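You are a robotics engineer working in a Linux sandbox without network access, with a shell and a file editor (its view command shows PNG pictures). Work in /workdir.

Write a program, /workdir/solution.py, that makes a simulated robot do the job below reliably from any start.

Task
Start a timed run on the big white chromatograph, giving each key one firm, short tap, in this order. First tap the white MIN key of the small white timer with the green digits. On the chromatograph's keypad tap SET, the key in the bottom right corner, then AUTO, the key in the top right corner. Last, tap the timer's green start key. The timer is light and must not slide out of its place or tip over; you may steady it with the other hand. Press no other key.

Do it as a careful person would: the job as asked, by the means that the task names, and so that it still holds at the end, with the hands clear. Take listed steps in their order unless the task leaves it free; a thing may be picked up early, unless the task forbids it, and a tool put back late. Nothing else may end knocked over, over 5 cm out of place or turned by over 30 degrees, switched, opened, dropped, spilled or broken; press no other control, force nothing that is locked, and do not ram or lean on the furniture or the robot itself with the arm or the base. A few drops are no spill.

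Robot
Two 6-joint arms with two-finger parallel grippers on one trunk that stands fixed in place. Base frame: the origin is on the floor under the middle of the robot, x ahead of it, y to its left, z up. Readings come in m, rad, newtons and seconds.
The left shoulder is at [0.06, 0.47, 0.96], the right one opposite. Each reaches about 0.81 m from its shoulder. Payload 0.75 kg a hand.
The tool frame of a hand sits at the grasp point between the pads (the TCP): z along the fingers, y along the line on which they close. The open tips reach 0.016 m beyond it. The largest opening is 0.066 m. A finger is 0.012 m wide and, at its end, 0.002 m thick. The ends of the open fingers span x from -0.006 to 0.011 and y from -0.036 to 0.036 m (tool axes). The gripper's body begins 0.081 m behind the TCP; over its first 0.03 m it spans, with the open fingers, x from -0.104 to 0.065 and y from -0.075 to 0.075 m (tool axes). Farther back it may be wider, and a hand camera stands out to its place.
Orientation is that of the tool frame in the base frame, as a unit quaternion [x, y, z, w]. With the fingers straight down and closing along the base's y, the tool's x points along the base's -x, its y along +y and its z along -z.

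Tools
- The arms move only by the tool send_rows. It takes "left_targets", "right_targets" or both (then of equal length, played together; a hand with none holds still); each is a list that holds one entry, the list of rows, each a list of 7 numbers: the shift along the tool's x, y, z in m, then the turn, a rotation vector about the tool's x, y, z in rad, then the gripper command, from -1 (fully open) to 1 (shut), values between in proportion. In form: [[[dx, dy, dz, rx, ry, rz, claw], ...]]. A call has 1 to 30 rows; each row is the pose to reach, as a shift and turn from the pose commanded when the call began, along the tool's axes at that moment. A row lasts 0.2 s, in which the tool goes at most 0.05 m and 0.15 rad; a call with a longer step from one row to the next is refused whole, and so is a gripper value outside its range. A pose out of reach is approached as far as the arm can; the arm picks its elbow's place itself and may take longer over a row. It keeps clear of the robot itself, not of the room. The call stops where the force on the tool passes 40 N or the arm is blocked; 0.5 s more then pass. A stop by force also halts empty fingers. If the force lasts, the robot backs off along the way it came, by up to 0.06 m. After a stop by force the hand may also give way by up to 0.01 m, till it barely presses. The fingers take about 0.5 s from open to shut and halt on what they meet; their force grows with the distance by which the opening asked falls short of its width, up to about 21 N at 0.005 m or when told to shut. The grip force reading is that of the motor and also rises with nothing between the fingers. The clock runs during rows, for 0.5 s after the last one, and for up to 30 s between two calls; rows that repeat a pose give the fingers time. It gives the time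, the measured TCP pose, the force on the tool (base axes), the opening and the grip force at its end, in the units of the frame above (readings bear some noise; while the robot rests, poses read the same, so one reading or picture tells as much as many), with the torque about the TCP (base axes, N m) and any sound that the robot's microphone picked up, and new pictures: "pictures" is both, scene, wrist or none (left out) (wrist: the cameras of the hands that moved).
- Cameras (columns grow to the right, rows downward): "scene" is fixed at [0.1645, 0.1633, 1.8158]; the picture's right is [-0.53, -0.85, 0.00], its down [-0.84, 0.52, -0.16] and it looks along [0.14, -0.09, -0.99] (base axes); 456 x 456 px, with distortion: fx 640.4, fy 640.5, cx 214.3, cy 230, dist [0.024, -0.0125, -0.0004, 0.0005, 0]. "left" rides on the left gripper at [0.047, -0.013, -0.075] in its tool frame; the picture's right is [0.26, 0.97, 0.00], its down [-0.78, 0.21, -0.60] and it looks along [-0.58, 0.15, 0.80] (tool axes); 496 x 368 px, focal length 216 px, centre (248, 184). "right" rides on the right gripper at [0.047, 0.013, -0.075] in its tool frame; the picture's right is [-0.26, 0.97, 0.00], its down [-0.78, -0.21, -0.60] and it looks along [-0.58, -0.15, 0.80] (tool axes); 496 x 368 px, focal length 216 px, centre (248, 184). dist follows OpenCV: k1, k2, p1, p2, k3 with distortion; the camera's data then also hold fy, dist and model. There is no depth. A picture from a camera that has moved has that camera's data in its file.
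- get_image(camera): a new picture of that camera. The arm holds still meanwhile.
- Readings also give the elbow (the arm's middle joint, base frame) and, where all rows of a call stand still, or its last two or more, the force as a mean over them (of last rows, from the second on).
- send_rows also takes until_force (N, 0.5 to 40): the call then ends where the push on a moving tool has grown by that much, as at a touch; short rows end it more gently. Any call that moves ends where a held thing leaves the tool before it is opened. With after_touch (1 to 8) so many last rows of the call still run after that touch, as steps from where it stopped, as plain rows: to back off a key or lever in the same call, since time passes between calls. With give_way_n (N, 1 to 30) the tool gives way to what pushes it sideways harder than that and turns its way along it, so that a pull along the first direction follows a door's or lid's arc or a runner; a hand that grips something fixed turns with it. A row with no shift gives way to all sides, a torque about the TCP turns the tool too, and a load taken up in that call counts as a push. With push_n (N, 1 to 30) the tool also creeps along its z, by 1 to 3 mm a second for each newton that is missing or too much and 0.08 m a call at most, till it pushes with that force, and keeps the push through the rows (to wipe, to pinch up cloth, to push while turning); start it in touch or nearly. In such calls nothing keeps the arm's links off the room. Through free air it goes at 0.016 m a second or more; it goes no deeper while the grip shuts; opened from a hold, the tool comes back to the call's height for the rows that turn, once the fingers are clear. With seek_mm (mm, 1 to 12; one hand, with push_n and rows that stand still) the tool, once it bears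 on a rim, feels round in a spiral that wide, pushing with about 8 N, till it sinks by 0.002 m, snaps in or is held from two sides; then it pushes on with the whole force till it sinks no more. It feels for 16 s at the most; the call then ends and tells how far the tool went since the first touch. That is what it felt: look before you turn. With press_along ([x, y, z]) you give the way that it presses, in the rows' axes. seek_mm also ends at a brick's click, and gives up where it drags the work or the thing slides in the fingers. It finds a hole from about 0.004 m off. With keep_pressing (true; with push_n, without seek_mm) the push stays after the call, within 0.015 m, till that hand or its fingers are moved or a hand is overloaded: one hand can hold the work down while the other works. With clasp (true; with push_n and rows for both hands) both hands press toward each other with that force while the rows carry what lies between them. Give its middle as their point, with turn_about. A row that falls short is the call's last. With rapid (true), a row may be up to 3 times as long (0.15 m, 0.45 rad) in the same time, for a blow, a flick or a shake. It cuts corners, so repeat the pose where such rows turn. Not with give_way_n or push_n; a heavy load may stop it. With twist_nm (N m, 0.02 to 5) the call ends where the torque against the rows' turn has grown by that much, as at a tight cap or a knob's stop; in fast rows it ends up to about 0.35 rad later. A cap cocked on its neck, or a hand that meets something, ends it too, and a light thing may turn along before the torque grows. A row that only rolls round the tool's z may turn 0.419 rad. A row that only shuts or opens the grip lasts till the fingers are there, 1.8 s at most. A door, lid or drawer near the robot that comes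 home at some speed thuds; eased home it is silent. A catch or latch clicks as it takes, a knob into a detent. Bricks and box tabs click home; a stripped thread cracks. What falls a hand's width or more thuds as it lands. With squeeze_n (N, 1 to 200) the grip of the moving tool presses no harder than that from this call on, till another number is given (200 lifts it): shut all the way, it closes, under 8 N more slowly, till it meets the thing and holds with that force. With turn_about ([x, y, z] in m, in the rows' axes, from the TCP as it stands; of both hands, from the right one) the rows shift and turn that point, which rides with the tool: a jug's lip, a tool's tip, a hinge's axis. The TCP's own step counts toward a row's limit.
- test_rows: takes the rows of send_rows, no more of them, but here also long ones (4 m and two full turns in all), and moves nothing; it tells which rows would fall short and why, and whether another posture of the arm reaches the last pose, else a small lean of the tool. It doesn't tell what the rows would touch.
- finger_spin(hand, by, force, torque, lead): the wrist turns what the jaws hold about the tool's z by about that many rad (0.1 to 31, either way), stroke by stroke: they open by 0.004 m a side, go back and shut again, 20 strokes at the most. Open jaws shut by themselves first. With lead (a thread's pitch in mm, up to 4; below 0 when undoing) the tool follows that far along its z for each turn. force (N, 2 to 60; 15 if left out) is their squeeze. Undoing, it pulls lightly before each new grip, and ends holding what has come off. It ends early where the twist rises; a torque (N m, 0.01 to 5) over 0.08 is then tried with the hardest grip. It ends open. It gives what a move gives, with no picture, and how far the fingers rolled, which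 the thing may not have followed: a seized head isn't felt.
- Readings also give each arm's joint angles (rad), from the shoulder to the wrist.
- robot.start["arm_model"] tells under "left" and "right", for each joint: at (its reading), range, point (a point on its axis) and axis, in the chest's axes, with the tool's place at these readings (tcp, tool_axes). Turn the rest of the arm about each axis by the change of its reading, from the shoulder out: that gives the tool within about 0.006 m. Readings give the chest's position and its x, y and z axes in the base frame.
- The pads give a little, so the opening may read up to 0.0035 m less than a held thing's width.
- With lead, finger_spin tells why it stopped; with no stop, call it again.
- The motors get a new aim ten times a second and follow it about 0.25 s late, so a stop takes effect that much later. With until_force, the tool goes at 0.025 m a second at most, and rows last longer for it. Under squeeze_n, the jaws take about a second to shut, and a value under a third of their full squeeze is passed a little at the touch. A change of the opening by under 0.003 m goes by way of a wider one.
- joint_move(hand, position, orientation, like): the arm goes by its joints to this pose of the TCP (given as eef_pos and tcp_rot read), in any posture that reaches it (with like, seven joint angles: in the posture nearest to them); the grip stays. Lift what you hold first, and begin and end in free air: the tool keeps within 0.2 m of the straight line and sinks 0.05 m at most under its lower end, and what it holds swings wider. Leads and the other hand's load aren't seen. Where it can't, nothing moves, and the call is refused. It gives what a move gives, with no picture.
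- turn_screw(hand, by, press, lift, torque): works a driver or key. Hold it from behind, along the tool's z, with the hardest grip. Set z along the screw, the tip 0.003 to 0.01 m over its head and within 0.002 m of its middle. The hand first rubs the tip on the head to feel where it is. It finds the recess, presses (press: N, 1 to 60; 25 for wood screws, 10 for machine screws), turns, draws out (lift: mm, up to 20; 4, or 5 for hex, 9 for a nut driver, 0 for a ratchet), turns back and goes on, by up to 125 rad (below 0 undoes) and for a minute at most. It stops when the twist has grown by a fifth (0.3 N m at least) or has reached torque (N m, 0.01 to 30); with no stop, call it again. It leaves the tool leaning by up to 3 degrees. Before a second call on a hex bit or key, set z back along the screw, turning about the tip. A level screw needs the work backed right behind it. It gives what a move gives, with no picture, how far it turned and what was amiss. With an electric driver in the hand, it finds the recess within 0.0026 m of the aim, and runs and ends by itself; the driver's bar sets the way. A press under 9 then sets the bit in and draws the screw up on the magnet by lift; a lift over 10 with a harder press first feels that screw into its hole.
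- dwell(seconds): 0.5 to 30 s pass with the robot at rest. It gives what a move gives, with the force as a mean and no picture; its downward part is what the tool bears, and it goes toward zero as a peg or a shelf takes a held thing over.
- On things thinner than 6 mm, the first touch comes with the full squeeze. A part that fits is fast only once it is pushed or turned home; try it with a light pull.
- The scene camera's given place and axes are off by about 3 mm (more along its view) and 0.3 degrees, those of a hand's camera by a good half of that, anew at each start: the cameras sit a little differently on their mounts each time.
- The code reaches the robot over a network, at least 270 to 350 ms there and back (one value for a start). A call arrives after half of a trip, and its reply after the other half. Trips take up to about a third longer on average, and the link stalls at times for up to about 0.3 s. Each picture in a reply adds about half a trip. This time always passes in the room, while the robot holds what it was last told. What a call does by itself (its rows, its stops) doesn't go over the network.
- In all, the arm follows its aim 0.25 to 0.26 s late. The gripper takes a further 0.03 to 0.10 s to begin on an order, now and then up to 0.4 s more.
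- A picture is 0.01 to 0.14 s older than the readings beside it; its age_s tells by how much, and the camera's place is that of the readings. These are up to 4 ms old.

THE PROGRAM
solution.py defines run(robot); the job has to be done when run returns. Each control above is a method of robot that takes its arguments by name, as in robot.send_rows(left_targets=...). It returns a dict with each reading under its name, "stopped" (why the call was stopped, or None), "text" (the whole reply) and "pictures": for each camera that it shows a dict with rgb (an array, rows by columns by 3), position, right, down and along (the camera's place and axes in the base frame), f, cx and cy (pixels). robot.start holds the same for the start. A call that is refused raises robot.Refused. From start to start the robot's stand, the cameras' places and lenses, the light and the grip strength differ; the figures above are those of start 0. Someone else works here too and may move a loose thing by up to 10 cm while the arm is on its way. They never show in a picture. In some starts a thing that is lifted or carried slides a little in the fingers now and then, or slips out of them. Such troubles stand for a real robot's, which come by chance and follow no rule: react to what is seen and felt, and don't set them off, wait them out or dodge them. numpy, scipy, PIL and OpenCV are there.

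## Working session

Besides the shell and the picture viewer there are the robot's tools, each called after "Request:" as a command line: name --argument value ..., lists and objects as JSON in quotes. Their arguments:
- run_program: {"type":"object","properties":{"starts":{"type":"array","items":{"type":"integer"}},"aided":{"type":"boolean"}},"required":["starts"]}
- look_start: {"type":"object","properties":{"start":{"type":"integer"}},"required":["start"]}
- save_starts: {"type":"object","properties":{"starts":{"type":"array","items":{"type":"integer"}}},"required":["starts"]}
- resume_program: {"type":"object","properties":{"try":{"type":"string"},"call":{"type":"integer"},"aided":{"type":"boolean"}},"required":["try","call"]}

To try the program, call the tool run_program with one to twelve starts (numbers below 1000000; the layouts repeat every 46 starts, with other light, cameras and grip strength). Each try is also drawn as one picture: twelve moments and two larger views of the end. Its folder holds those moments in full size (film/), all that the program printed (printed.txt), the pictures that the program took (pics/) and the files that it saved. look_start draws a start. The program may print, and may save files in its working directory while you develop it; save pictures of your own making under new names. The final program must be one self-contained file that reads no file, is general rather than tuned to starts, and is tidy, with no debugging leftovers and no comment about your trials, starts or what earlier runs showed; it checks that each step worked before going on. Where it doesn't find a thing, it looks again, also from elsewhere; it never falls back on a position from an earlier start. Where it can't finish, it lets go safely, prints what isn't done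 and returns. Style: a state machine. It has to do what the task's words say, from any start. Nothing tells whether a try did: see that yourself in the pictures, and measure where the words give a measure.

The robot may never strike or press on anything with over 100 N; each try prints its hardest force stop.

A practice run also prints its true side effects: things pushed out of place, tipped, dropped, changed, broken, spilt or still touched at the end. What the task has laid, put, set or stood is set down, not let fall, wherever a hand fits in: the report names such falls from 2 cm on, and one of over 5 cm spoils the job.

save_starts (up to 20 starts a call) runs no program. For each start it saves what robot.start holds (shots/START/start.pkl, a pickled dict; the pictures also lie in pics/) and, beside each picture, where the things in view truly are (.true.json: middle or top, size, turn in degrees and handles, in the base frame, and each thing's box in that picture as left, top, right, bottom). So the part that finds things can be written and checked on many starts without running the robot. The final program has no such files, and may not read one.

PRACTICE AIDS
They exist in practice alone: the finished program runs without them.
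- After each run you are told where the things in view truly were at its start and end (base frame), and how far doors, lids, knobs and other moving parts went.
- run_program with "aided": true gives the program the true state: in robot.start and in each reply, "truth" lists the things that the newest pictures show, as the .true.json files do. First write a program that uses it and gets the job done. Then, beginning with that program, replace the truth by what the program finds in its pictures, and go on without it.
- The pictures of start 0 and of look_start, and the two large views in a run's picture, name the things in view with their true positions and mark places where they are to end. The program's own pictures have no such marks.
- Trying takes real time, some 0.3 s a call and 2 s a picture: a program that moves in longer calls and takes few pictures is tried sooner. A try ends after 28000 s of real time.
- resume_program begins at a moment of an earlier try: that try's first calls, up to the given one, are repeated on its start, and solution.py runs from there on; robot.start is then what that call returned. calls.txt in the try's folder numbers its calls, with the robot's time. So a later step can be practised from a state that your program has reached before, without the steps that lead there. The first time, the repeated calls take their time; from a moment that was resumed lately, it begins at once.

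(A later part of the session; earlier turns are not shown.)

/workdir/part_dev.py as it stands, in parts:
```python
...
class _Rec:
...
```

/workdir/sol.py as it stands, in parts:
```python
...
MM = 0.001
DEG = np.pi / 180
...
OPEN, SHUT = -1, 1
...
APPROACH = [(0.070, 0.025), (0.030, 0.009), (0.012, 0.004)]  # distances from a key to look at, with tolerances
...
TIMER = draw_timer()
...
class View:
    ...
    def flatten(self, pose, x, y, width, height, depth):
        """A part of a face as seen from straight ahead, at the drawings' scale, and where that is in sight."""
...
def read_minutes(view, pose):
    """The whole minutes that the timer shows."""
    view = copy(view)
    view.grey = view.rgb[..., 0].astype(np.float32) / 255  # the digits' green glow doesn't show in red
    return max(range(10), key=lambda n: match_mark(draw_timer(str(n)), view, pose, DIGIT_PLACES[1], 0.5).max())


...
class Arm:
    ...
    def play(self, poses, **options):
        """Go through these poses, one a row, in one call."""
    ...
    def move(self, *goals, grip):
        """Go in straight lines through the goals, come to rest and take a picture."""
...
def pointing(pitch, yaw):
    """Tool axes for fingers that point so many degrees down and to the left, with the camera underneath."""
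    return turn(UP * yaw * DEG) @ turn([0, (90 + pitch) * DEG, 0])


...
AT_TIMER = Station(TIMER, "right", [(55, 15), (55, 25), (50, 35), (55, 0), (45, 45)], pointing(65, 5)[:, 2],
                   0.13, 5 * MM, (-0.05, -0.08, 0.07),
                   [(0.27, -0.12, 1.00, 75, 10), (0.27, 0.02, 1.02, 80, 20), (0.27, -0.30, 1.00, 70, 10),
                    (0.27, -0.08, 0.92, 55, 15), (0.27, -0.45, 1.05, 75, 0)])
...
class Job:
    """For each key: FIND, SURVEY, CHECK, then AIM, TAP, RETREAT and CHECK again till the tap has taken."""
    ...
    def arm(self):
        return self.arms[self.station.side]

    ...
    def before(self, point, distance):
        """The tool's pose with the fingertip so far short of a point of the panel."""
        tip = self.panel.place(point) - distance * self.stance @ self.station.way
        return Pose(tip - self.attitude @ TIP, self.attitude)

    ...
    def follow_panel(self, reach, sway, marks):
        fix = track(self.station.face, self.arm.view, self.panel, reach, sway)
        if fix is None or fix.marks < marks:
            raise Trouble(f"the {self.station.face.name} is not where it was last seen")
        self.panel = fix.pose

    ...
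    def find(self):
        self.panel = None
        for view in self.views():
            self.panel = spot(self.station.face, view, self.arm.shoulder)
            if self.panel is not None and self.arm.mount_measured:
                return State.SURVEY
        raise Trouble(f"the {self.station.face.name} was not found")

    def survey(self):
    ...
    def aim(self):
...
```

```bash
cd /workdir && ls && cat mk.sh && cat part_main.py
```

```text
dg.py
dg2.py
e1.py
e2.py
e3.py
exp_common.py
fcal.py
g1.py
g2.py
kin.py
mk.sh
mont.py
part_dev.py
part_main.py
part_vision.py
pics
res.py
res2.py
runs
shots
show.py
sol.py
solution.py
start0
t1.py
t1b.py
t2.py
t3.py
t4.py
t5.py
t6.py
t7.py
tmp
tr.py
v.py
x1.py
x2.py
cd /workdir; if [ "$1" = final ]; then cat part_vision.py part_main.py > solution.py; else cat part_vision.py part_main.py part_dev.py $1 > solution.py; fi; cat part_vision.py part_main.py > sol.py; python3 -c "import solution"


# ---------------------------------------------------------------- moving

class Arm:
    """One arm with its hand's camera.

    Friction keeps each joint a little behind its command, on the side that it came from (`lean`).
    Every row leads by that much, so that short moves and reversals come out true.
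    """

    def __init__(self, robot, side):
        self.robot, self.side = robot, side
        start = robot.start
        model = start["arm_model"][side]
        chest = Pose(np.array(start["chest position"]), np.array(start["chest axes"]).T)
        self.turning = np.any(model["axis"], axis=1)
        self.rest = np.array(model["at"])[self.turning]
        self.pivots = chest.place(model["point"])[self.turning]
        self.hinges = unit(np.array(model["axis"])[self.turning] @ chest.axes.T)
        self.rest_tool = Pose(chest.place(model["tcp"]), squared_up(chest.axes @ np.array(model["tool_axes"]).T))
        self.shoulder = self.pivots[1]
        self.lean = np.zeros(6)
        self.grip = OPEN
        self.take_readings(start)

        camera = View(start["pictures"][side]).pose
        self.mount = Pose(self.tool.local(camera.at), self.tool.axes.T @ camera.axes)
        self.mount_measured = False
        self.brightest = 0
        self.take_picture(start)

    def take_readings(self, reply):
        self.tool = Pose(np.array(reply[f"{self.side}_eef_pos"]),
                         Rotation.from_quat(reply[f"{self.side}_tcp_rot"]).as_matrix())
        self.joints = self.inverse(self.tool, np.array(reply[f"{self.side}_joint angles"])[self.turning])
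        self.opening = reply[f"{self.side}_opening"]

    def take_picture(self, reply):
        self.view = View(reply["pictures"][self.side], self.tool.carry(self.mount))
        if self.grip == OPEN and not self.mount_measured:
            self.brightest = np.maximum(self.brightest, self.view.rgb.max(2))
            seat = camera_seat(self.view, self.brightest, self.tool, self.opening)
            if seat is not None:
                self.mount, self.mount_measured = Pose(seat, self.mount.axes), True
                self.view.pose = self.tool.carry(self.mount)
        self.view.hide_fingers(self.tool, self.opening)

    def forward(self, joints):
        """The tool's pose and the Jacobian at these joint angles."""
        link = Pose(np.zeros(3), np.eye(3))
        pivots, hinges = [], []
        for pivot, hinge, angle in zip(self.pivots, self.hinges, joints - self.rest):
            pivots.append(link.place(pivot))
            hinges.append(link.axes @ hinge)
            link = link.moved(by=hinges[-1] * angle, about=pivots[-1])
        tool = link.carry(self.rest_tool)
        return tool, np.hstack([np.cross(hinges, tool.at - pivots), hinges]).T

    def inverse(self, pose, joints):
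        for _ in range(40):
            tool, jacobian = self.forward(joints)
            error = np.append(*tool.way_to(pose))
            if np.abs(error).max() < 1e-6:
                break
            step = np.linalg.solve(jacobian.T @ jacobian + 1e-5 * np.eye(6), jacobian.T @ error)
            joints = joints + step * min(1, 0.3 / np.abs(step).max())
        return joints

    def ease(self, pose):
        """How freely the tool can move at a pose: 0 out of reach, or with a straight elbow or wrist."""
        tool, jacobian = self.forward(self.inverse(pose, self.joints))
        return np.linalg.svd(jacobian)[1][-1] * (np.linalg.norm(tool.at - pose.at) < MM)

    def command(self, joints, lean):
        outreach = np.linalg.norm((self.forward(joints)[0].at - self.shoulder)[:2])
        return self.forward(joints + lean * (JOINT_LAG + JOINT_LAG_PER_M * outreach))[0]

    def play(self, poses, **options):
        """Go through these poses, one a row, in one call."""
        joints, lean = self.joints, self.lean
        origin = self.command(joints, lean)
        rows = []
        for pose in poses:
            step = self.inverse(pose, joints) - joints
            joints, lean = joints + step, np.where(np.abs(step) > 2e-4, np.sign(step), lean)
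            shift, by = origin.way_to(self.command(joints, lean))
            rows.append([*(shift @ origin.axes).tolist(), *(by @ origin.axes).tolist(), self.grip])
        reply = self.robot.send_rows(**{f"{self.side}_targets": [rows]}, **options)
        self.lean = np.zeros(6) if reply["stopped"] else lean
        self.take_readings(reply)
        return reply

    def move(self, *goals, grip):
        """Go in straight lines through the goals, come to rest and take a picture."""
        poses = [self.tool]
        for goal in goals:
            begin = poses[-1]
            shift, by = begin.way_to(goal)
            count = int(np.ceil(max(np.linalg.norm(shift) / 0.022, np.linalg.norm(by) / 0.08, 1)))
            poses += [begin.moved(shift * part, by * part) for part in np.arange(1, count + 1) / count]
        poses = poses[1:] + poses[-1:] * (2 if grip == self.grip else max(2, 7 - len(poses)))
        self.grip = grip
        while poses:
            reply = self.play(poses[:30], pictures="none" if poses[30:] else "wrist")
            if reply["stopped"]:
                raise Trouble(f"the {self.side} arm was stopped: {reply['stopped']}")
            poses = poses[30:]
        self.take_picture(reply)


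# ---------------------------------------------------------------- the job

def pointing(pitch, yaw):
    """Tool axes for fingers that point so many degrees down and to the left, with the camera underneath."""
    return turn(UP * yaw * DEG) @ turn([0, (90 + pitch) * DEG, 0])


# side: the arm that works this panel. attitudes: the hand's (pitch, yaw) to it, best first.
# way: the fingertip's direction of travel. survey: the distance from which the whole panel is seen.
# depth: how far the fingertip is sent below a key's top. aside: the shift from there that clears the hand.
# lookouts: places close to the trunk, with pitch and yaw, from which to search.
Station = namedtuple("Station", "face side attitudes way survey depth aside lookouts")

# The timer is tapped steeply from above, so that the push holds it to the bench.
AT_TIMER = Station(TIMER, "right", [(55, 15), (55, 25), (50, 35), (55, 0), (45, 45)], pointing(65, 5)[:, 2],
                   0.13, 5 * MM, (-0.05, -0.08, 0.07),
                   [(0.27, -0.12, 1.00, 75, 10), (0.27, 0.02, 1.02, 80, 20), (0.27, -0.30, 1.00, 70, 10),
                    (0.27, -0.08, 0.92, 55, 15), (0.27, -0.45, 1.05, 75, 0)])
AT_KEYPAD = Station(KEYPAD, "left", [(20, -12), (25, -25)], pointing(10, -8)[:, 2],
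                    0.12, 4.5 * MM, (-0.01, 0.02, 0.02),
                    [(0.27, 0.24, 1.08, 50, -12), (0.28, 0.20, 1.02, 30, -15), (0.27, 0.08, 1.06, 45, -25),
                     (0.28, 0.36, 1.08, 50, -10)])
STEPS = [(AT_TIMER, "MIN"), (AT_KEYPAD, "SET"), (AT_KEYPAD, "AUTO"), (AT_TIMER, "START")]

State = Enum("State", "FIND SURVEY CHECK AIM TAP RETREAT CLEAR RECOVER GIVE_UP DONE")


class Job:
    """For each key: FIND, SURVEY, CHECK, then AIM, TAP, RETREAT and CHECK again till the tap has taken."""

    def __init__(self, robot):
        self.robot = robot
        self.arms = {side: Arm(robot, side) for side in ("left", "right")}
        self.steps = list(STEPS)
        self.station = self.steps[0][0]
        self.panel = None  # pose of the panel in hand, as this arm's readings have it
        self.attitude = None  # the tool's axes for tapping it
        self.begin_step()

    def begin_step(self):
        self.taps = 0
        self.troubles = 0
        self.clicked = False
        self.shown = None

    def run(self):
        state = State.FIND
        while state is not State.DONE:
            try:
                state = getattr(self, state.name.lower())()
            except (Trouble, self.robot.Refused) as trouble:
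                print(f"{state.name}: {trouble}")
                self.troubles += 1
                if state is State.GIVE_UP:
                    return
                state = State.RECOVER if self.troubles <= MOST_TROUBLES else State.GIVE_UP

    @property
    def arm(self):
        return self.arms[self.station.side]

    @property
    def stance(self):
        """How the panel is turned from one that stands level and faces the robot."""
        return self.panel.axes @ self.station.face.level_axes.T

    def before(self, point, distance):
        """The tool's pose with the fingertip so far short of a point of the panel."""
        tip = self.panel.place(point) - distance * self.stance @ self.station.way
        return Pose(tip - self.attitude @ TIP, self.attitude)

    def survey_pose(self):
        return self.before((0, 0, 0), self.station.survey)

    def backed_off(self):
        """The tool's pose straight back from the panel, where the fingers are free to open."""
        if self.panel is None:
            return self.arm.tool
        gap = -self.panel.local(self.arm.tool.place(TIP))[2]
        return self.arm.tool.moved(-np.clip(0.06 - gap, 0, 0.06) * self.stance @ self.station.way)

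    def choose_attitude(self):
        key = self.station.face.keys[self.steps[0][1]]
        options = []
        for angles in self.station.attitudes:
            self.attitude = self.stance @ pointing(*angles)
            ease = min(self.arm.ease(self.before(key, 0)), self.arm.ease(self.survey_pose()))
            options.append((min(ease, ENOUGH_EASE), self.attitude))
        ease, self.attitude = max(options, key=lambda option: option[0])
        if ease == 0:
            raise Trouble(f"the {self.station.face.name} is out of reach")

    def follow_panel(self, reach, sway, marks):
        fix = track(self.station.face, self.arm.view, self.panel, reach, sway)
        if fix is None or fix.marks < marks:
            raise Trouble(f"the {self.station.face.name} is not where it was last seen")
        self.panel = fix.pose

    def views(self):
        """Ever more pictures to search: the hand's own, the room's, then those from the lookouts."""
        yield self.arm.view
        yield View(self.robot.get_image(camera="scene")["pictures"]["scene"])
        for *at, pitch, yaw in self.station.lookouts:
            self.arm.move(self.drawn_in(), Pose(np.array(at), pointing(pitch, yaw)), grip=OPEN)
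            yield self.arm.view

    def drawn_in(self):
        """The tool's pose near the trunk, where a hand that still points straight down has room to swing."""
        tool = self.arm.tool
        hanging = tool.axes[2, 2] < -np.cos(10 * DEG)
        return tool.moved([min(NEAR_TRUNK - tool.at[0], 0) * hanging, 0, 0])

    # ------------------------------------------------------------ the states

    def find(self):
        self.panel = None
        for view in self.views():
            self.panel = spot(self.station.face, view, self.arm.shoulder)
            if self.panel is not None and self.arm.mount_measured:
                return State.SURVEY
        raise Trouble(f"the {self.station.face.name} was not found")

    def survey(self):
        for _ in range(3):
            self.choose_attitude()
            self.arm.move(self.drawn_in(), self.survey_pose(), grip=OPEN)
            self.panel = spot(self.station.face, self.arm.view, self.arm.shoulder) or self.panel
            self.follow_panel(12, 5 * DEG, marks=3)
            self.follow_panel(4, 5 * DEG, marks=4)
            if np.linalg.norm(self.survey_pose().at - self.arm.tool.at) < 0.04:
                return State.CHECK
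        raise Trouble(f"the hand doesn't get in front of the {self.station.face.name}")

    def check(self):
        taken = self.clicked
        if self.station is AT_TIMER:
            digits = read_minutes(self.arm.view, self.panel)
            self.shown = digits if self.taps == 0 else self.shown
        if not taken:
            if self.taps == MOST_TAPS:
                return State.GIVE_UP
            return State.AIM
        self.steps.pop(0)
        self.begin_step()
        return State.CHECK if self.steps and self.steps[0][0] is self.station else State.CLEAR

    def aim(self):
        key = self.station.face.keys[self.steps[0][1]]
        self.choose_attitude()
        for distance, tolerance in APPROACH:
            for _ in range(4):
                self.arm.move(self.before(key, distance), grip=SHUT)
                self.follow_panel(15, 0.5 * DEG, marks=2)
                if np.linalg.norm(self.before(key, distance).place(TIP) - self.arm.tool.place(TIP)) < tolerance:
                    break
            else:
                raise Trouble("the fingertip doesn't settle in front of the key")
        if self.arm.opening > 3 * MM:
            raise Trouble("the fingers are not shut")
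        return State.TAP

    def tap(self):
        key = self.station.face.keys[self.steps[0][1]]
        self.attitude = self.arm.tool.axes
        pressed = self.before(key, -self.station.depth - self.taps * DEEPER)
        stroke = [self.before(key, 3 * MM), pressed, pressed, self.before(key, 0.015), self.before(key, 0.03)]
        reply = self.arm.play(stroke)
        self.taps += 1
        self.clicked = "click" in (reply.get("heard") or "")
        return State.RETREAT

    def retreat(self):
        self.arm.move(self.backed_off(), self.survey_pose(), grip=OPEN)
        self.follow_panel(15, 3 * DEG, marks=4)
        return State.CHECK

    def clear(self):
        self.arm.move(self.arm.tool.moved(self.station.aside), grip=OPEN)
        if not self.steps:
            return State.DONE
        self.station = self.steps[0][0]
        return State.FIND

    def recover(self):
        self.arm.move(self.backed_off(), grip=self.arm.grip)
        self.arm.move(self.arm.tool, grip=OPEN)
        return State.FIND if self.steps else State.DONE

    def give_up(self):
        print("Not done:", ", ".join(f"{key} on the {station.face.name}" for station, key in self.steps))
        self.arm.move(self.backed_off(), grip=self.arm.grip)
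        return State.DONE


def run(robot):
    Job(robot).run()
```

```bash
cd /workdir && cat part_vision.py && cat part_dev.py && cat x2.py && cat res2.py
```

```text
"""Start a timed run: tap MIN on the timer, SET and AUTO on the chromatograph, then the timer's START.

The joint readings place a fingertip only to a centimetre or two, so every tap is aimed with the
hand's own camera: the camera's seat is measured from the fingers in its picture, and the key's
place from the printed labels around it. The key's click tells that a tap took.
"""
from collections import namedtuple
from copy import copy
from enum import Enum
from itertools import product

import cv2
import numpy as np
from scipy.ndimage import map_coordinates
from scipy.optimize import least_squares, minimize
from scipy.spatial.transform import Rotation

MM = 0.001
DEG = np.pi / 180
UP = np.array([0.0, 0.0, 1.0])
MIRROR = np.array([1, -1, 1])
OPEN, SHUT = -1, 1

TIP = MM * np.array([-3, 0, 16.5])  # the edge of the shut fingers that meets a key, in tool axes
APPROACH = [(0.070, 0.025), (0.030, 0.009), (0.012, 0.004)]  # distances from a key to look at, with tolerances
DEEPER = 2 * MM  # added to a tap after one that didn't take
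MOST_TAPS = 4
MOST_TROUBLES = 6
NEAR_TRUNK = 0.27
ENOUGH_EASE = 0.05

# How far friction keeps each joint behind its command (rad); the shoulder's lag grows with the outreach.
JOINT_LAG = np.array([0.003, 0, 0.006, 0.003, 0.003, 0])
JOINT_LAG_PER_M = np.array([0, 0.030, 0, 0, 0, 0])

# One shut finger in tool axes: the edges that outline its end, and convex parts that cover it.
FINGER_EDGES = MM * np.array([[[11.34, 9.40, 1.52], [8.10, 3.60, 16.52]],
                              [[8.10, 0.00, 16.52], [-1.20, 0.00, 16.54]],
                              [[-1.20, 0.00, 16.54], [-6.67, 1.50, 1.54]]])
FINGER_PARTS = [
    MM * np.array([[8, 0, 16.5], [8, 3.6, 16.5], [-1.5, 0, 16.5], *product((21, -23), (0, 27), (-43,))]),
    MM * np.array([[20 + 8 * np.cos(a), y, -50 + 8 * np.sin(a)]
                   for a in np.arange(0, 360, 30) * DEG for y in (1, 26.5)]),
    MM * np.array(list(product((22, -23), (-3, 29), (-50, -80))))]


class Trouble(Exception):
    """The present step cannot go on as it is."""


# ---------------------------------------------------------------- geometry

def turn(vector):
    return Rotation.from_rotvec(vector).as_matrix()


def turn_vector(matrix):
    return Rotation.from_matrix(matrix).as_rotvec()


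def squared_up(axes):
    return turn(turn_vector(axes))


def unit(vector):
    return vector / np.linalg.norm(vector, axis=-1, keepdims=True)


def sample(image, pixels):
    return map_coordinates(image, [pixels[..., 1], pixels[..., 0]], order=1, mode="nearest")


class Pose(namedtuple("Pose", "at axes")):
    """A frame: its origin, and its axes as columns."""

    def place(self, points):
        return np.asarray(points) @ self.axes.T + self.at

    def local(self, points):
        return (points - self.at) @ self.axes

    def carry(self, pose):
        return Pose(self.place(pose.at), self.axes @ pose.axes)

    def way_to(self, pose):
        return pose.at - self.at, turn_vector(pose.axes @ self.axes.T)

    def moved(self, shift=(0, 0, 0), by=(0, 0, 0), about=None):
        about = self.at if about is None else about
        rotation = turn(by)
        return Pose(about + rotation @ (self.at - about) + shift, rotation @ self.axes)


# ---------------------------------------------------------------- what the two front panels look like

Mark = namedtuple("Mark", "x y width height depth", defaults=(0,))
DIGIT_PLACES = [Mark(x, -20, 8, 14) for x in (-15, -6.75, 6.75, 15)]


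class Face:
    """A drawing of a front panel, in mm. Its frame has x to the right, y down and z into the keys.

    `tint` is 1 where the panel shows its telltale colour, whose range of hues is `hues`.
    `blobs` are the patches of that colour (x, y, width) by which the panel is first spotted.
    `marks` are the patches by which the panel is tracked.
    """

    SCALE = 4  # pixels to a mm

    def __init__(self, name, box, tone, slope, hues):
        self.name, self.box, self.hues = name, box, hues
        self.level_axes = turn([0, slope, 0]) @ np.array([[0, 0, 1], [-1, 0, 0], [0, -1, 0]])
        self.drawing = np.full(((box[3] - box[1]) * self.SCALE, (box[2] - box[0]) * self.SCALE), tone, np.float32)
        self.tint = np.zeros_like(self.drawing)
        self.keys = {}
        self.blobs = [(0, 0, 27)]
        self.marks = []

    def window(self, x, y, width, height):
        left, right, top, bottom = (round(v * self.SCALE) for v in (
            x - width / 2 - self.box[0], x + width / 2 - self.box[0],
            y - height / 2 - self.box[1], y + height / 2 - self.box[1]))
        return np.s_[top:bottom, left:right]

    def stamp(self, ink, x, y, width, height, tone):
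        left, top, columns, rows = cv2.boundingRect(ink)
        part = self.drawing[self.window(x, y, width, height)]
        cover = cv2.resize(ink[top:top + rows, left:left + columns], part.shape[::-1], interpolation=cv2.INTER_AREA)
        part += (tone - part) * cover / 255

    def add_key(self, label, x, y, size, tone, label_size, label_tone, mark_size):
        coloured = label_tone > tone
        self.drawing[self.window(x, y, *size)] = tone
        self.tint[self.window(x, y, *size)] = coloured
        self.stamp(lettering(label, bold=coloured), x, y, *label_size, label_tone)
        self.keys[label] = MM * np.array([x, y, 0])
        self.marks.append(Mark(x, y, *mark_size))

    def upright(self, at, heading):
        return Pose(at, turn(UP * heading) @ self.level_axes)


def lettering(text, bold):
    stroke = 20 if bold else 14
    ink = cv2.putText(np.zeros((160, 100 * len(text) + 40), np.uint8), text, (20, 120),
                      cv2.FONT_HERSHEY_SIMPLEX, 4, 255, stroke)
    return cv2.line(ink, (40, 120), (86, 120), 255, stroke) if text == "1" else ink


def draw_timer(digit="0"):
    """The timer with this digit in all four places. The origin is the green key."""
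    face = Face("timer", (-48, -34, 48, 12), 0.8, 37 * DEG, (45, 90))
    face.drawing[face.window(0, -20, 64, 18)] = 0.08
    face.tint[face.window(0, -20, 40, 13)] = 1
    face.blobs.append((0, -12, 42))  # from afar the green key and the digits run together
    for place in DIGIT_PLACES:
        face.stamp(lettering(digit, bold=True), place.x, place.y, 7.5, 11, 0.9)
    face.stamp(lettering(":", bold=True), 0, -19, 2.5, 8, 0.9)
    face.stamp(cv2.circle(np.zeros((64, 64), np.uint8), (32, 32), 30, 255, -1), 38.5, -24, 7, 7, 0.3)
    face.marks += [Mark(-31, -20, 12, 24), Mark(29, -20, 10, 24), Mark(38.5, -24, 11, 11)]
    face.add_key("MIN", -30, 0, (25, 13), 0.8, (16.5, 6.5), 0.2, (22, 10))
    face.add_key("START", 0, 0, (25.5, 13.5), 0.4, (20.5, 5), 1.0, (27, 15))
    face.add_key("CLEAR", 30, 0, (25, 13), 0.8, (20, 4.5), 0.2, (22, 10))
    return face


def draw_keypad():
    """The origin is the right one of the two blue keys."""
    face = Face("keypad", (-84, -54, 84, 182), 0.55, 0.0, (90, 125))
    face.drawing[face.window(0, 61, 160, 230)] = 0.45
    face.marks += [Mark(x, 173, 14, 14, 2.5) for x in (-75, 75)]
    rows = ("START STOP AUTO", "HEAT COOL IGN", "7 8 9", "4 5 6", "1 2 3", "OFF 0 SET")
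    label_sizes = {1: (5, 7), 3: (19, 7), 4: (22.5, 6), 5: (22.5, 5), "IGN": (16.5, 7)}
    for row, labels in enumerate(rows):
        for column, label in enumerate(labels.split()):
            tone, label_tone = (0.3, 0.8) if label in ("HEAT", "COOL") else (0.5, 0.2)
            face.add_key(label, 46 * (column - 1), 36 * (row - 1), (28, 14), tone,
                         label_sizes.get(label, label_sizes[len(label)]), label_tone,
                         (14 if len(label) == 1 else 25, 10))
    return face


TIMER = draw_timer()
KEYPAD = draw_keypad()


# ---------------------------------------------------------------- seeing

class View:
    """A picture with its camera. `clear` is 0 where fingers cover it."""

    def __init__(self, picture, pose=None):
        self.rgb = np.ascontiguousarray(picture["rgb"], np.uint8)
        self.grey = cv2.GaussianBlur(cv2.cvtColor(self.rgb.astype(np.float32) / 255, cv2.COLOR_RGB2GRAY), (0, 0), 0.6)
        self.clear = np.ones_like(self.grey)
        axes = squared_up(np.column_stack([picture[k] for k in ("right", "down", "along")]))
        self.pose = pose or Pose(np.array(picture["position"]), axes)
        self.focal = np.array([picture["f"], picture.get("fy", picture["f"])])
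        self.centre = np.array([picture["cx"], picture["cy"]]) - 0.5
        self.k1, self.k2 = picture.get("dist", (0, 0))[:2]

    def spread(self, flat):
        squared = np.minimum((flat ** 2).sum(-1, keepdims=True), 1)
        return 1 + self.k1 * squared + self.k2 * squared ** 2

    def project(self, points):
        seen = self.pose.local(points)
        flat = seen[..., :2] / np.maximum(seen[..., 2:], MM)
        return flat * self.spread(flat) * self.focal + self.centre

    def ray(self, pixel):
        flat = (pixel - self.centre) / self.focal
        return self.pose.axes @ np.append(flat / self.spread(flat), 1)

    def hide_fingers(self, tool, opening):
        for part, side in product(FINGER_PARTS, (1, MIRROR)):
            outline = self.project(tool.place((part + [0, opening / 2, 0]) * side))
            cv2.fillConvexPoly(self.clear, cv2.convexHull(outline.round().astype(np.int32)), 0)
        self.clear = cv2.erode(self.clear, np.ones((5, 5), np.uint8))

    def flatten(self, pose, x, y, width, height, depth):
        """A part of a face as seen from straight ahead, at the drawings' scale, and where that is in sight."""
        xs, ys = (middle + (np.arange(round(size * Face.SCALE)) + 0.5) / Face.SCALE - size / 2
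                  for middle, size in ((x, width), (y, height)))
        points = MM * np.stack(np.broadcast_arrays(xs, ys[:, None], depth), -1)
        pixels = self.project(pose.place(points)).astype(np.float32)
        return (cv2.remap(self.grey, pixels, None, cv2.INTER_CUBIC, borderMode=cv2.BORDER_REPLICATE),
                cv2.remap(self.clear, pixels, None, cv2.INTER_NEAREST))


def likeness(a, b, weight):
    """Weighted correlation along the last axis."""
    weight = weight / (weight.sum(-1, keepdims=True) + 1e-9)
    a, b = (v - (v * weight).sum(-1, keepdims=True) for v in (a, b))
    return (a * b * weight).sum(-1) / np.sqrt((a * a * weight).sum(-1) * (b * b * weight).sum(-1) + 1e-9)


def spot(face, view, shoulder):
    """The rough pose of a face anywhere in a picture, within an arm's reach of `shoulder`, or None."""
    coloured = cv2.inRange(cv2.cvtColor(cv2.blur(view.rgb, (3, 3)), cv2.COLOR_RGB2HSV),
                           (face.hues[0], 35, 35), (face.hues[1], 255, 255)) * (view.clear > 0)
    _, _, stats, centres = cv2.connectedComponentsWithStats(coloured.astype(np.uint8))
    images = [cv2.GaussianBlur(image, (0, 0), 1) for image in (view.grey, coloured.astype(np.float32))]
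    step = 3 * Face.SCALE
    grid = np.s_[step // 2:108 * Face.SCALE:step, step // 2::step]
    drawn = [cv2.GaussianBlur(image, (0, 0), step / 1.7)[grid].ravel() for image in (face.drawing, face.tint)]
    ys, xs = (v[grid].ravel() / Face.SCALE for v in np.indices(face.drawing.shape))
    points = MM * np.column_stack([xs + face.box[0], ys + face.box[1], 0 * xs])

    def score(placed):
        pixels = view.project(placed)
        inside = ((pixels >= 0) & (pixels < view.grey.shape[::-1])).all(-1)
        weight = sample(view.clear, pixels) * inside
        like = sum(likeness(sample(image, pixels), d, weight) for image, d in zip(images, drawn)) / 2
        return like * np.minimum(weight.mean(-1) / 0.6, 1) * np.minimum(weight @ drawn[1] / drawn[1].sum() / 0.8, 1)

    guesses = []
    for blob, (x, y, width) in product(1 + np.argsort(-stats[1:, cv2.CC_STAT_AREA])[:30], face.blobs):
        distances = width * MM * view.focal[0] / stats[blob, 2:4].max() * np.geomspace(0.5, 1.7, 24)
        places = view.pose.at + view.ray(centres[blob]) * distances[distances > 0.08, None]
        places = places[np.linalg.norm(places - shoulder, axis=1) < 0.95]
        for heading in np.arange(-45, 46, 15) * DEG if len(places) else ():
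            origins = face.upright(places, heading).place(-MM * np.array([x, y, 0]))
            scores = score(face.upright(origins[:, None], heading).place(points))
            guesses.append((scores.max(), face.upright(origins[scores.argmax()], heading)))

    best_score, best = 0.6, None
    for _, guess in sorted(guesses, key=lambda g: -g[0])[:3]:
        def posed(x, guess=guess):
            return guess.moved(view.pose.axes[:, :2] @ x[:2] * MM + (guess.at - view.pose.at) * x[2] / 100, x[3:] * DEG)

        fit = minimize(lambda x: x ** 2 @ [0, 0, 1e-4, 4e-4, 4e-4, 0] - score(posed(x).place(points)), np.zeros(6),
                       method="Nelder-Mead", options={"initial_simplex": 3 * np.eye(7, 6, -1), "maxfev": 200})
        if -fit.fun > best_score:
            best_score, best = -fit.fun, posed(fit.x)
    return best


def match_mark(face, view, pose, mark, reach):
    """How like the drawing the picture is, for each shift of one mark by up to `reach` mm."""
    x, y, width, height, depth = mark
    image, clear = view.flatten(pose, x, y, width + 2 * reach, height + 2 * reach, depth)
    pixel = np.linalg.norm(pose.place(MM * np.array([x, y, 0])) - view.pose.at) / view.focal[0] / MM
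    drawn = cv2.GaussianBlur(face.drawing[face.window(x, y, width, height)].copy(), (0, 0), 0.9 * pixel * Face.SCALE)
    drawn -= drawn.mean()
    image = (image - image.mean()) * clear
    ones = np.ones_like(drawn)
    area, si, sii, sd, sdd, sid = (cv2.matchTemplate(a, b, cv2.TM_CCORR) for a, b in (
        (clear, ones), (image, ones), (image ** 2, ones), (clear, drawn), (clear, drawn ** 2), (image, drawn)))
    area = np.maximum(area, 1)
    spread = (np.maximum(sii - si * si / area, 0) + 1e-5 * area) * np.maximum(sdd - sd * sd / area, 0)
    in_sight = [cv2.matchTemplate(clear, part, cv2.TM_CCORR) > 0.45 * part.sum()
                for part in (ones, *np.square(np.gradient(drawn)))]
    return (sid - si * sd / area) / np.sqrt(spread + 1e-9) * np.all(in_sight, axis=0)


def peak(score, row, column, radius):
    """The best score near a cell, 0 where the mark is hidden there, and its place (column, row) to a part of a cell."""
    in_sight = score[row, column] != 0
    top, left = max(row - radius, 1), max(column - radius, 1)
    near = score[top:min(row + radius + 1, len(score) - 1), left:min(column + radius + 1, len(score) - 1)]
    row, column = np.add(np.unravel_index(near.argmax(), near.shape), (top, left))
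    fine = [np.clip((after - before) / max(2 * (2 * middle - before - after), 1e-6), -0.5, 0.5)
            for before, middle, after in (score[row, column - 1:column + 2], score[row - 1:row + 2, column])]
    in_sight &= score[row - 1:row + 2, column - 1:column + 2].all()
    return score[row, column] * in_sight, np.array([column, row]) + fine


Fix = namedtuple("Fix", "pose marks score")


def track(face, view, guess, reach, sway):
    """Fit a face's pose to its marks, from a guess good to `reach` mm and `sway` rad. None if they don't fit."""
    pose = guess
    for reach in (reach, 4, 2):
        scores = [match_mark(face, view, pose, mark, reach) for mark in face.marks]
        slack = min(reach, 3) * Face.SCALE
        votes = sum(cv2.dilate(np.maximum(s, 0) ** 4, np.ones((slack + 1, slack + 1), np.uint8)) for s in scores)
        cell = np.unravel_index(cv2.GaussianBlur(votes, (0, 0), 3).argmax(), votes.shape)
        peaks = [peak(s, *cell, slack) for s in scores]
        score = np.array([p[0] for p in peaks])
        good = score > 0.55
        if good.sum() < 2:
            return None
        points = MM * np.array([(mark.x, mark.y, mark.depth) for mark in face.marks])[good]
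        shifts = MM * np.array([(*(p[1] / Face.SCALE - reach), 0) for p in peaks])[good]
        seen = view.project(pose.place(points + shifts))
        middle = guess.place(points.mean(0))
        noise = 0.1 + 0.12 * MM * view.focal[0] / np.linalg.norm(middle - view.pose.at)

        def posed(x):
            return guess.moved(x[:3] * MM, x[3:] * DEG, middle)

        def misfit(x):
            off = (view.project(posed(x).place(points)) - seen).ravel() / noise
            return np.concatenate([off / (1 + (off / 3) ** 2) ** 0.35, x[:3] / 30, x[3:] * DEG / sway])

        pose = posed(least_squares(misfit, np.zeros(6)).x)
    fitting = np.linalg.norm(view.project(pose.place(points)) - seen, axis=1) < 5 * noise
    if fitting.sum() < max(2, 0.6 * (score != 0).sum()):
        return None
    return Fix(pose, fitting.sum(), score[good][fitting].mean())


def camera_seat(view, bright, tool, opening):
    """Where the hand's camera sits in tool axes, from the outline of the open fingers in the image `bright`.

    None unless every edge of both fingers stands out from what lies behind it.
    """
    begin, end = FINGER_EDGES[:, None, 0], FINGER_EDGES[:, None, 1]
    points = begin + np.linspace(0.2, 0.8, 7)[:, None] * (end - begin) + [0, opening / 2, 0]
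    step = 0.1 * (end - begin)
    ahead = tool.place(np.concatenate([points + step, (points - step) * MIRROR]).reshape(-1, 3))
    points = tool.place(np.concatenate([points, points * MIRROR]).reshape(-1, 3))
    outward = unit(view.project(ahead) - view.project(points))[:, ::-1] * [-1, 1]
    image = cv2.GaussianBlur(bright.astype(np.float32), (0, 0), 0.7) + 10

    shifts = MM * np.mgrid[-6:7, -6:7, -9:10].reshape(3, -1).T @ view.pose.axes.T
    pixels = view.project(points - shifts[:, None])
    contrast = np.log(sample(image, pixels + 2 * outward) / sample(image, pixels - 2 * outward))
    shift = shifts[np.tanh(contrast).sum(1).argmax()]

    pixels = view.project(points - shift)
    offsets = np.arange(-3, 3.01, 0.1)
    across = pixels + outward * offsets[:, None, None]
    rise = sample(image, across + 0.7 * outward) - sample(image, across - 0.7 * outward)
    sharp = rise.max(0) > 8
    weight = np.maximum(rise - rise.max(0) / 2, 0) + 1e-9
    edge = pixels + outward * (offsets @ weight / weight.sum(0))[:, None]

    def misfit(x):
        return ((view.project(points - x * MM) - edge) * outward).sum(1)

    x = least_squares(lambda x: np.append(misfit(x)[sharp] / 0.2, x / 3), shift / MM, loss="soft_l1").x
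    fitting = (sharp & (np.abs(misfit(x)) < 0.6)).reshape(6, -1)
    if fitting.mean() < 0.8 or fitting.mean(1).min() < 0.4:
        return None
    return tool.local(view.pose.at + x * MM)


def read_minutes(view, pose):
    """The whole minutes that the timer shows."""
    view = copy(view)
    view.grey = view.rgb[..., 0].astype(np.float32) / 255  # the digits' green glow doesn't show in red
    return max(range(10), key=lambda n: match_mark(draw_timer(str(n)), view, pose, DIGIT_PLACES[1], 0.5).max())


# ---- development only
import pickle as _pk, time as _tm, traceback as _tb
class _Rec:
    def __init__(s,r): s._r=r;s.start=r.start;s.Refused=r.Refused;s.log=[('start',{},r.start)];s.notes=[]
    def __getattr__(s,n):
        def f(**k):
            o=getattr(s._r,n)(**k);s.log.append((n,k,o));return o
        return f
def run(robot):
    np.set_printoptions(precision=1,suppress=True,linewidth=200)
    r=_Rec(robot);G=globals()
    def note(*a): r.notes.append(' '.join(map(str,(len(r.log)-1,)+a)))
    try:
        j=Job(r)
        note('seat',[(a.mount_measured,a.mount.at*1000) for a in j.arms.values()])
        def wrap(n):
            g=getattr(j,n)
            def f(*a,**k):
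                try: out=g(*a,**k)
                except Exception as e: note(n,'EXC',e);raise
                o=r.log[-1][2]
                if n=='follow_panel':
                    key=j.station.face.keys[j.steps[0][1]]
                    note('  tip',j.steps[0][1],(j.panel.local(j.arm.tool.place(TIP))-key)*1000,'marks',_last[0].marks,'%.2f'%_last[0].score,'stance',turn_vector(j.stance)/DEG,'at',j.panel.at*1000)
                elif n=='tap':
                    note('TAP',j.steps[0][1],o.get('heard'),o['stopped'],o['time']);print('TAP',j.steps[0][1],o.get('heard'),o['stopped'],o['time'])
                else: note(n,'->',out.name,o.get('time'))
                return out
            setattr(j,n,f)
        for n in 'find survey check aim tap retreat clear recover give_up follow_panel'.split(): wrap(n)
        _last=[None];t0=G['track'];r0=G['read_minutes']
        def tr(*a,**k): _last[0]=t0(*a,**k);return _last[0]
        def rd(*a,**k): d=r0(*a,**k);note('  digits',d);print('digits',d);return d
        G['track']=tr;G['read_minutes']=rd
        j.run()
    except Exception: print(_tb.format_exc())
    finally:
        _pk.dump(r.log,open('log.pkl','wb'));open('notes.txt','w').write('\n'.join(r.notes)+'\n')

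def run(robot):
    r=_Rec(robot);res=[]
    PROF={'A':(45,[-5,-5],1),'B':(57,[-5,-5],1),'C':(68,[-5,-5],1),'D':(45,[4,0,-2,-4,-4],1),'E':(57,[5,-10],0),'F':(68,[5,-10],0),'G':(45,[5,-10],0)}
    seed=int(abs(robot.start['pictures']['scene']['position'][0])*1e4)
    try:
        j=Job(r);kn='timer min key'
        j.find();j.survey()
        key=TIMER.keys['MIN'];B=lambda d:j.before(key,d*MM)
        APPROACH[:]=APPROACH[1:]
        def T(o): return ([t for t in o.get('truth') or [] if t['name']==kn] or [{}])[0]
        def C(o): return (o.get('heard') or '').count('click')
        def look():
            j.station=AT_TIMER
            j.arm.move(j.before(key+[.015,0,0],0.075),grip=OPEN);j.follow_panel(15,3*DEG,3)
            return read_minutes(j.arm.view,j.panel),j.arm.view.flatten(j.panel,-11,-20,22,18,0)[0]
        look()
        for n in range(42):
            name=list(PROF)[(n+seed)%len(PROF)];way,p,split=PROF[name]
            j.station=AT_TIMER._replace(way=pointing(way,0)[:,2])
            j.aim();j.attitude=j.arm.tool.axes
            out=[B(d).moved(by=-0.05*UP,about=j.arm.shoulder) for d in (p[-1]+3,15)];now=co=None
            if split:
                o=j.arm.play([B(d) for d in p]);now=T(o).get('now');o2=j.arm.play(out);co=C(o2)
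            else: o=o2=j.arm.play([B(d) for d in p]+out)
            d,im=look()
            res.append(dict(p=name,c=C(o),co=co,now=now,stop=o['stopped'] or o2['stopped'],d=d,im=im,at=T(r.log[-1][2]).get('centre')))
    except Exception: print(_tb.format_exc()[-200:])
    finally: _pk.dump(res,open('res.pkl','wb'))
import pickle,sys,glob,numpy as np,cv2
S={}
for f in sorted(sum((glob.glob(f'runs/{a}_*/res.pkl') for a in sys.argv[1:]),[])):
    R=pickle.load(open(f,'rb'));d0=0;line=[]
    for r in R:
        r['inc']=inc=(r['d']-d0)%10;d0=r['d']
        if inc!=1 or r['stop']: line.append(f"{r['p']}:{r['c']}+{r['co']}/{inc}@{r['now']}"+('S' if r['stop'] else ''))
        S.setdefault(r['p'],[]).append(r)
    print(f.split('/')[1],len(R),*line,'x',[round((r['at'][0]-R[0]['at'][0])*1000) for r in R[:8]+R[-1:]])
for p,v in sorted(S.items()):
    print(p,'in',np.bincount([r['c'] for r in v]),'out',np.bincount([r['co'] or 0 for r in v]),'counts',np.bincount([r['inc'] for r in v]),'shallow',[round(r['now']*1e4) for r in v if r['now'] is not None and r['now']<.00195])
```

```bash
cd /workdir && cat > x3.py <<'EOF'

def run(robot):
    r=_Rec(robot);res=[]
    PROF={'A':(68,[-1,-7,60]),'B':(68,[0,-9,60]),'C':(68,[-9,60]),'D':(62,[-1,-8,60])}
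    seed=int(abs(robot.start['pictures']['scene']['position'][0])*1e4)
    try:
        j=Job(r);kn='timer min key'
        j.find();j.survey()
        key=TIMER.keys['MIN'];B=lambda d:j.before(key,d*MM)
        APPROACH[:]=APPROACH[1:]
        def T(o): return ([t for t in o.get('truth') or [] if t['name']==kn] or [{}])[0]
        def C(o): return (o.get('heard') or '').count('click')
        def look():
            j.station=AT_TIMER
            j.arm.move(j.before(key+[.015,0,0],0.075),grip=OPEN);j.follow_panel(15,3*DEG,3)
            return read_minutes(j.arm.view,j.panel),j.arm.view.flatten(j.panel,-11,-20,22,18,0)[0]
        look()
        for n in range(40):
            name=list(PROF)[(n+seed)%len(PROF)];way,p=PROF[name]
            j.station=AT_TIMER._replace(way=pointing(way,0)[:,2])
            j.aim();j.attitude=j.arm.tool.axes
            o=j.arm.play([B(d) for d in p],rapid=True)
            d,im=look()
            res.append(dict(p=name,c=C(o),co=0,now=None,stop=o['stopped'],d=d,im=im,at=T(r.log[-1][2]).get('centre')))
    except Exception: print(_tb.format_exc()[-200:])
    finally: _pk.dump(res,open('res.pkl','wb'))
EOF
sh mk.sh x3.py
```

```text
(no output)
```

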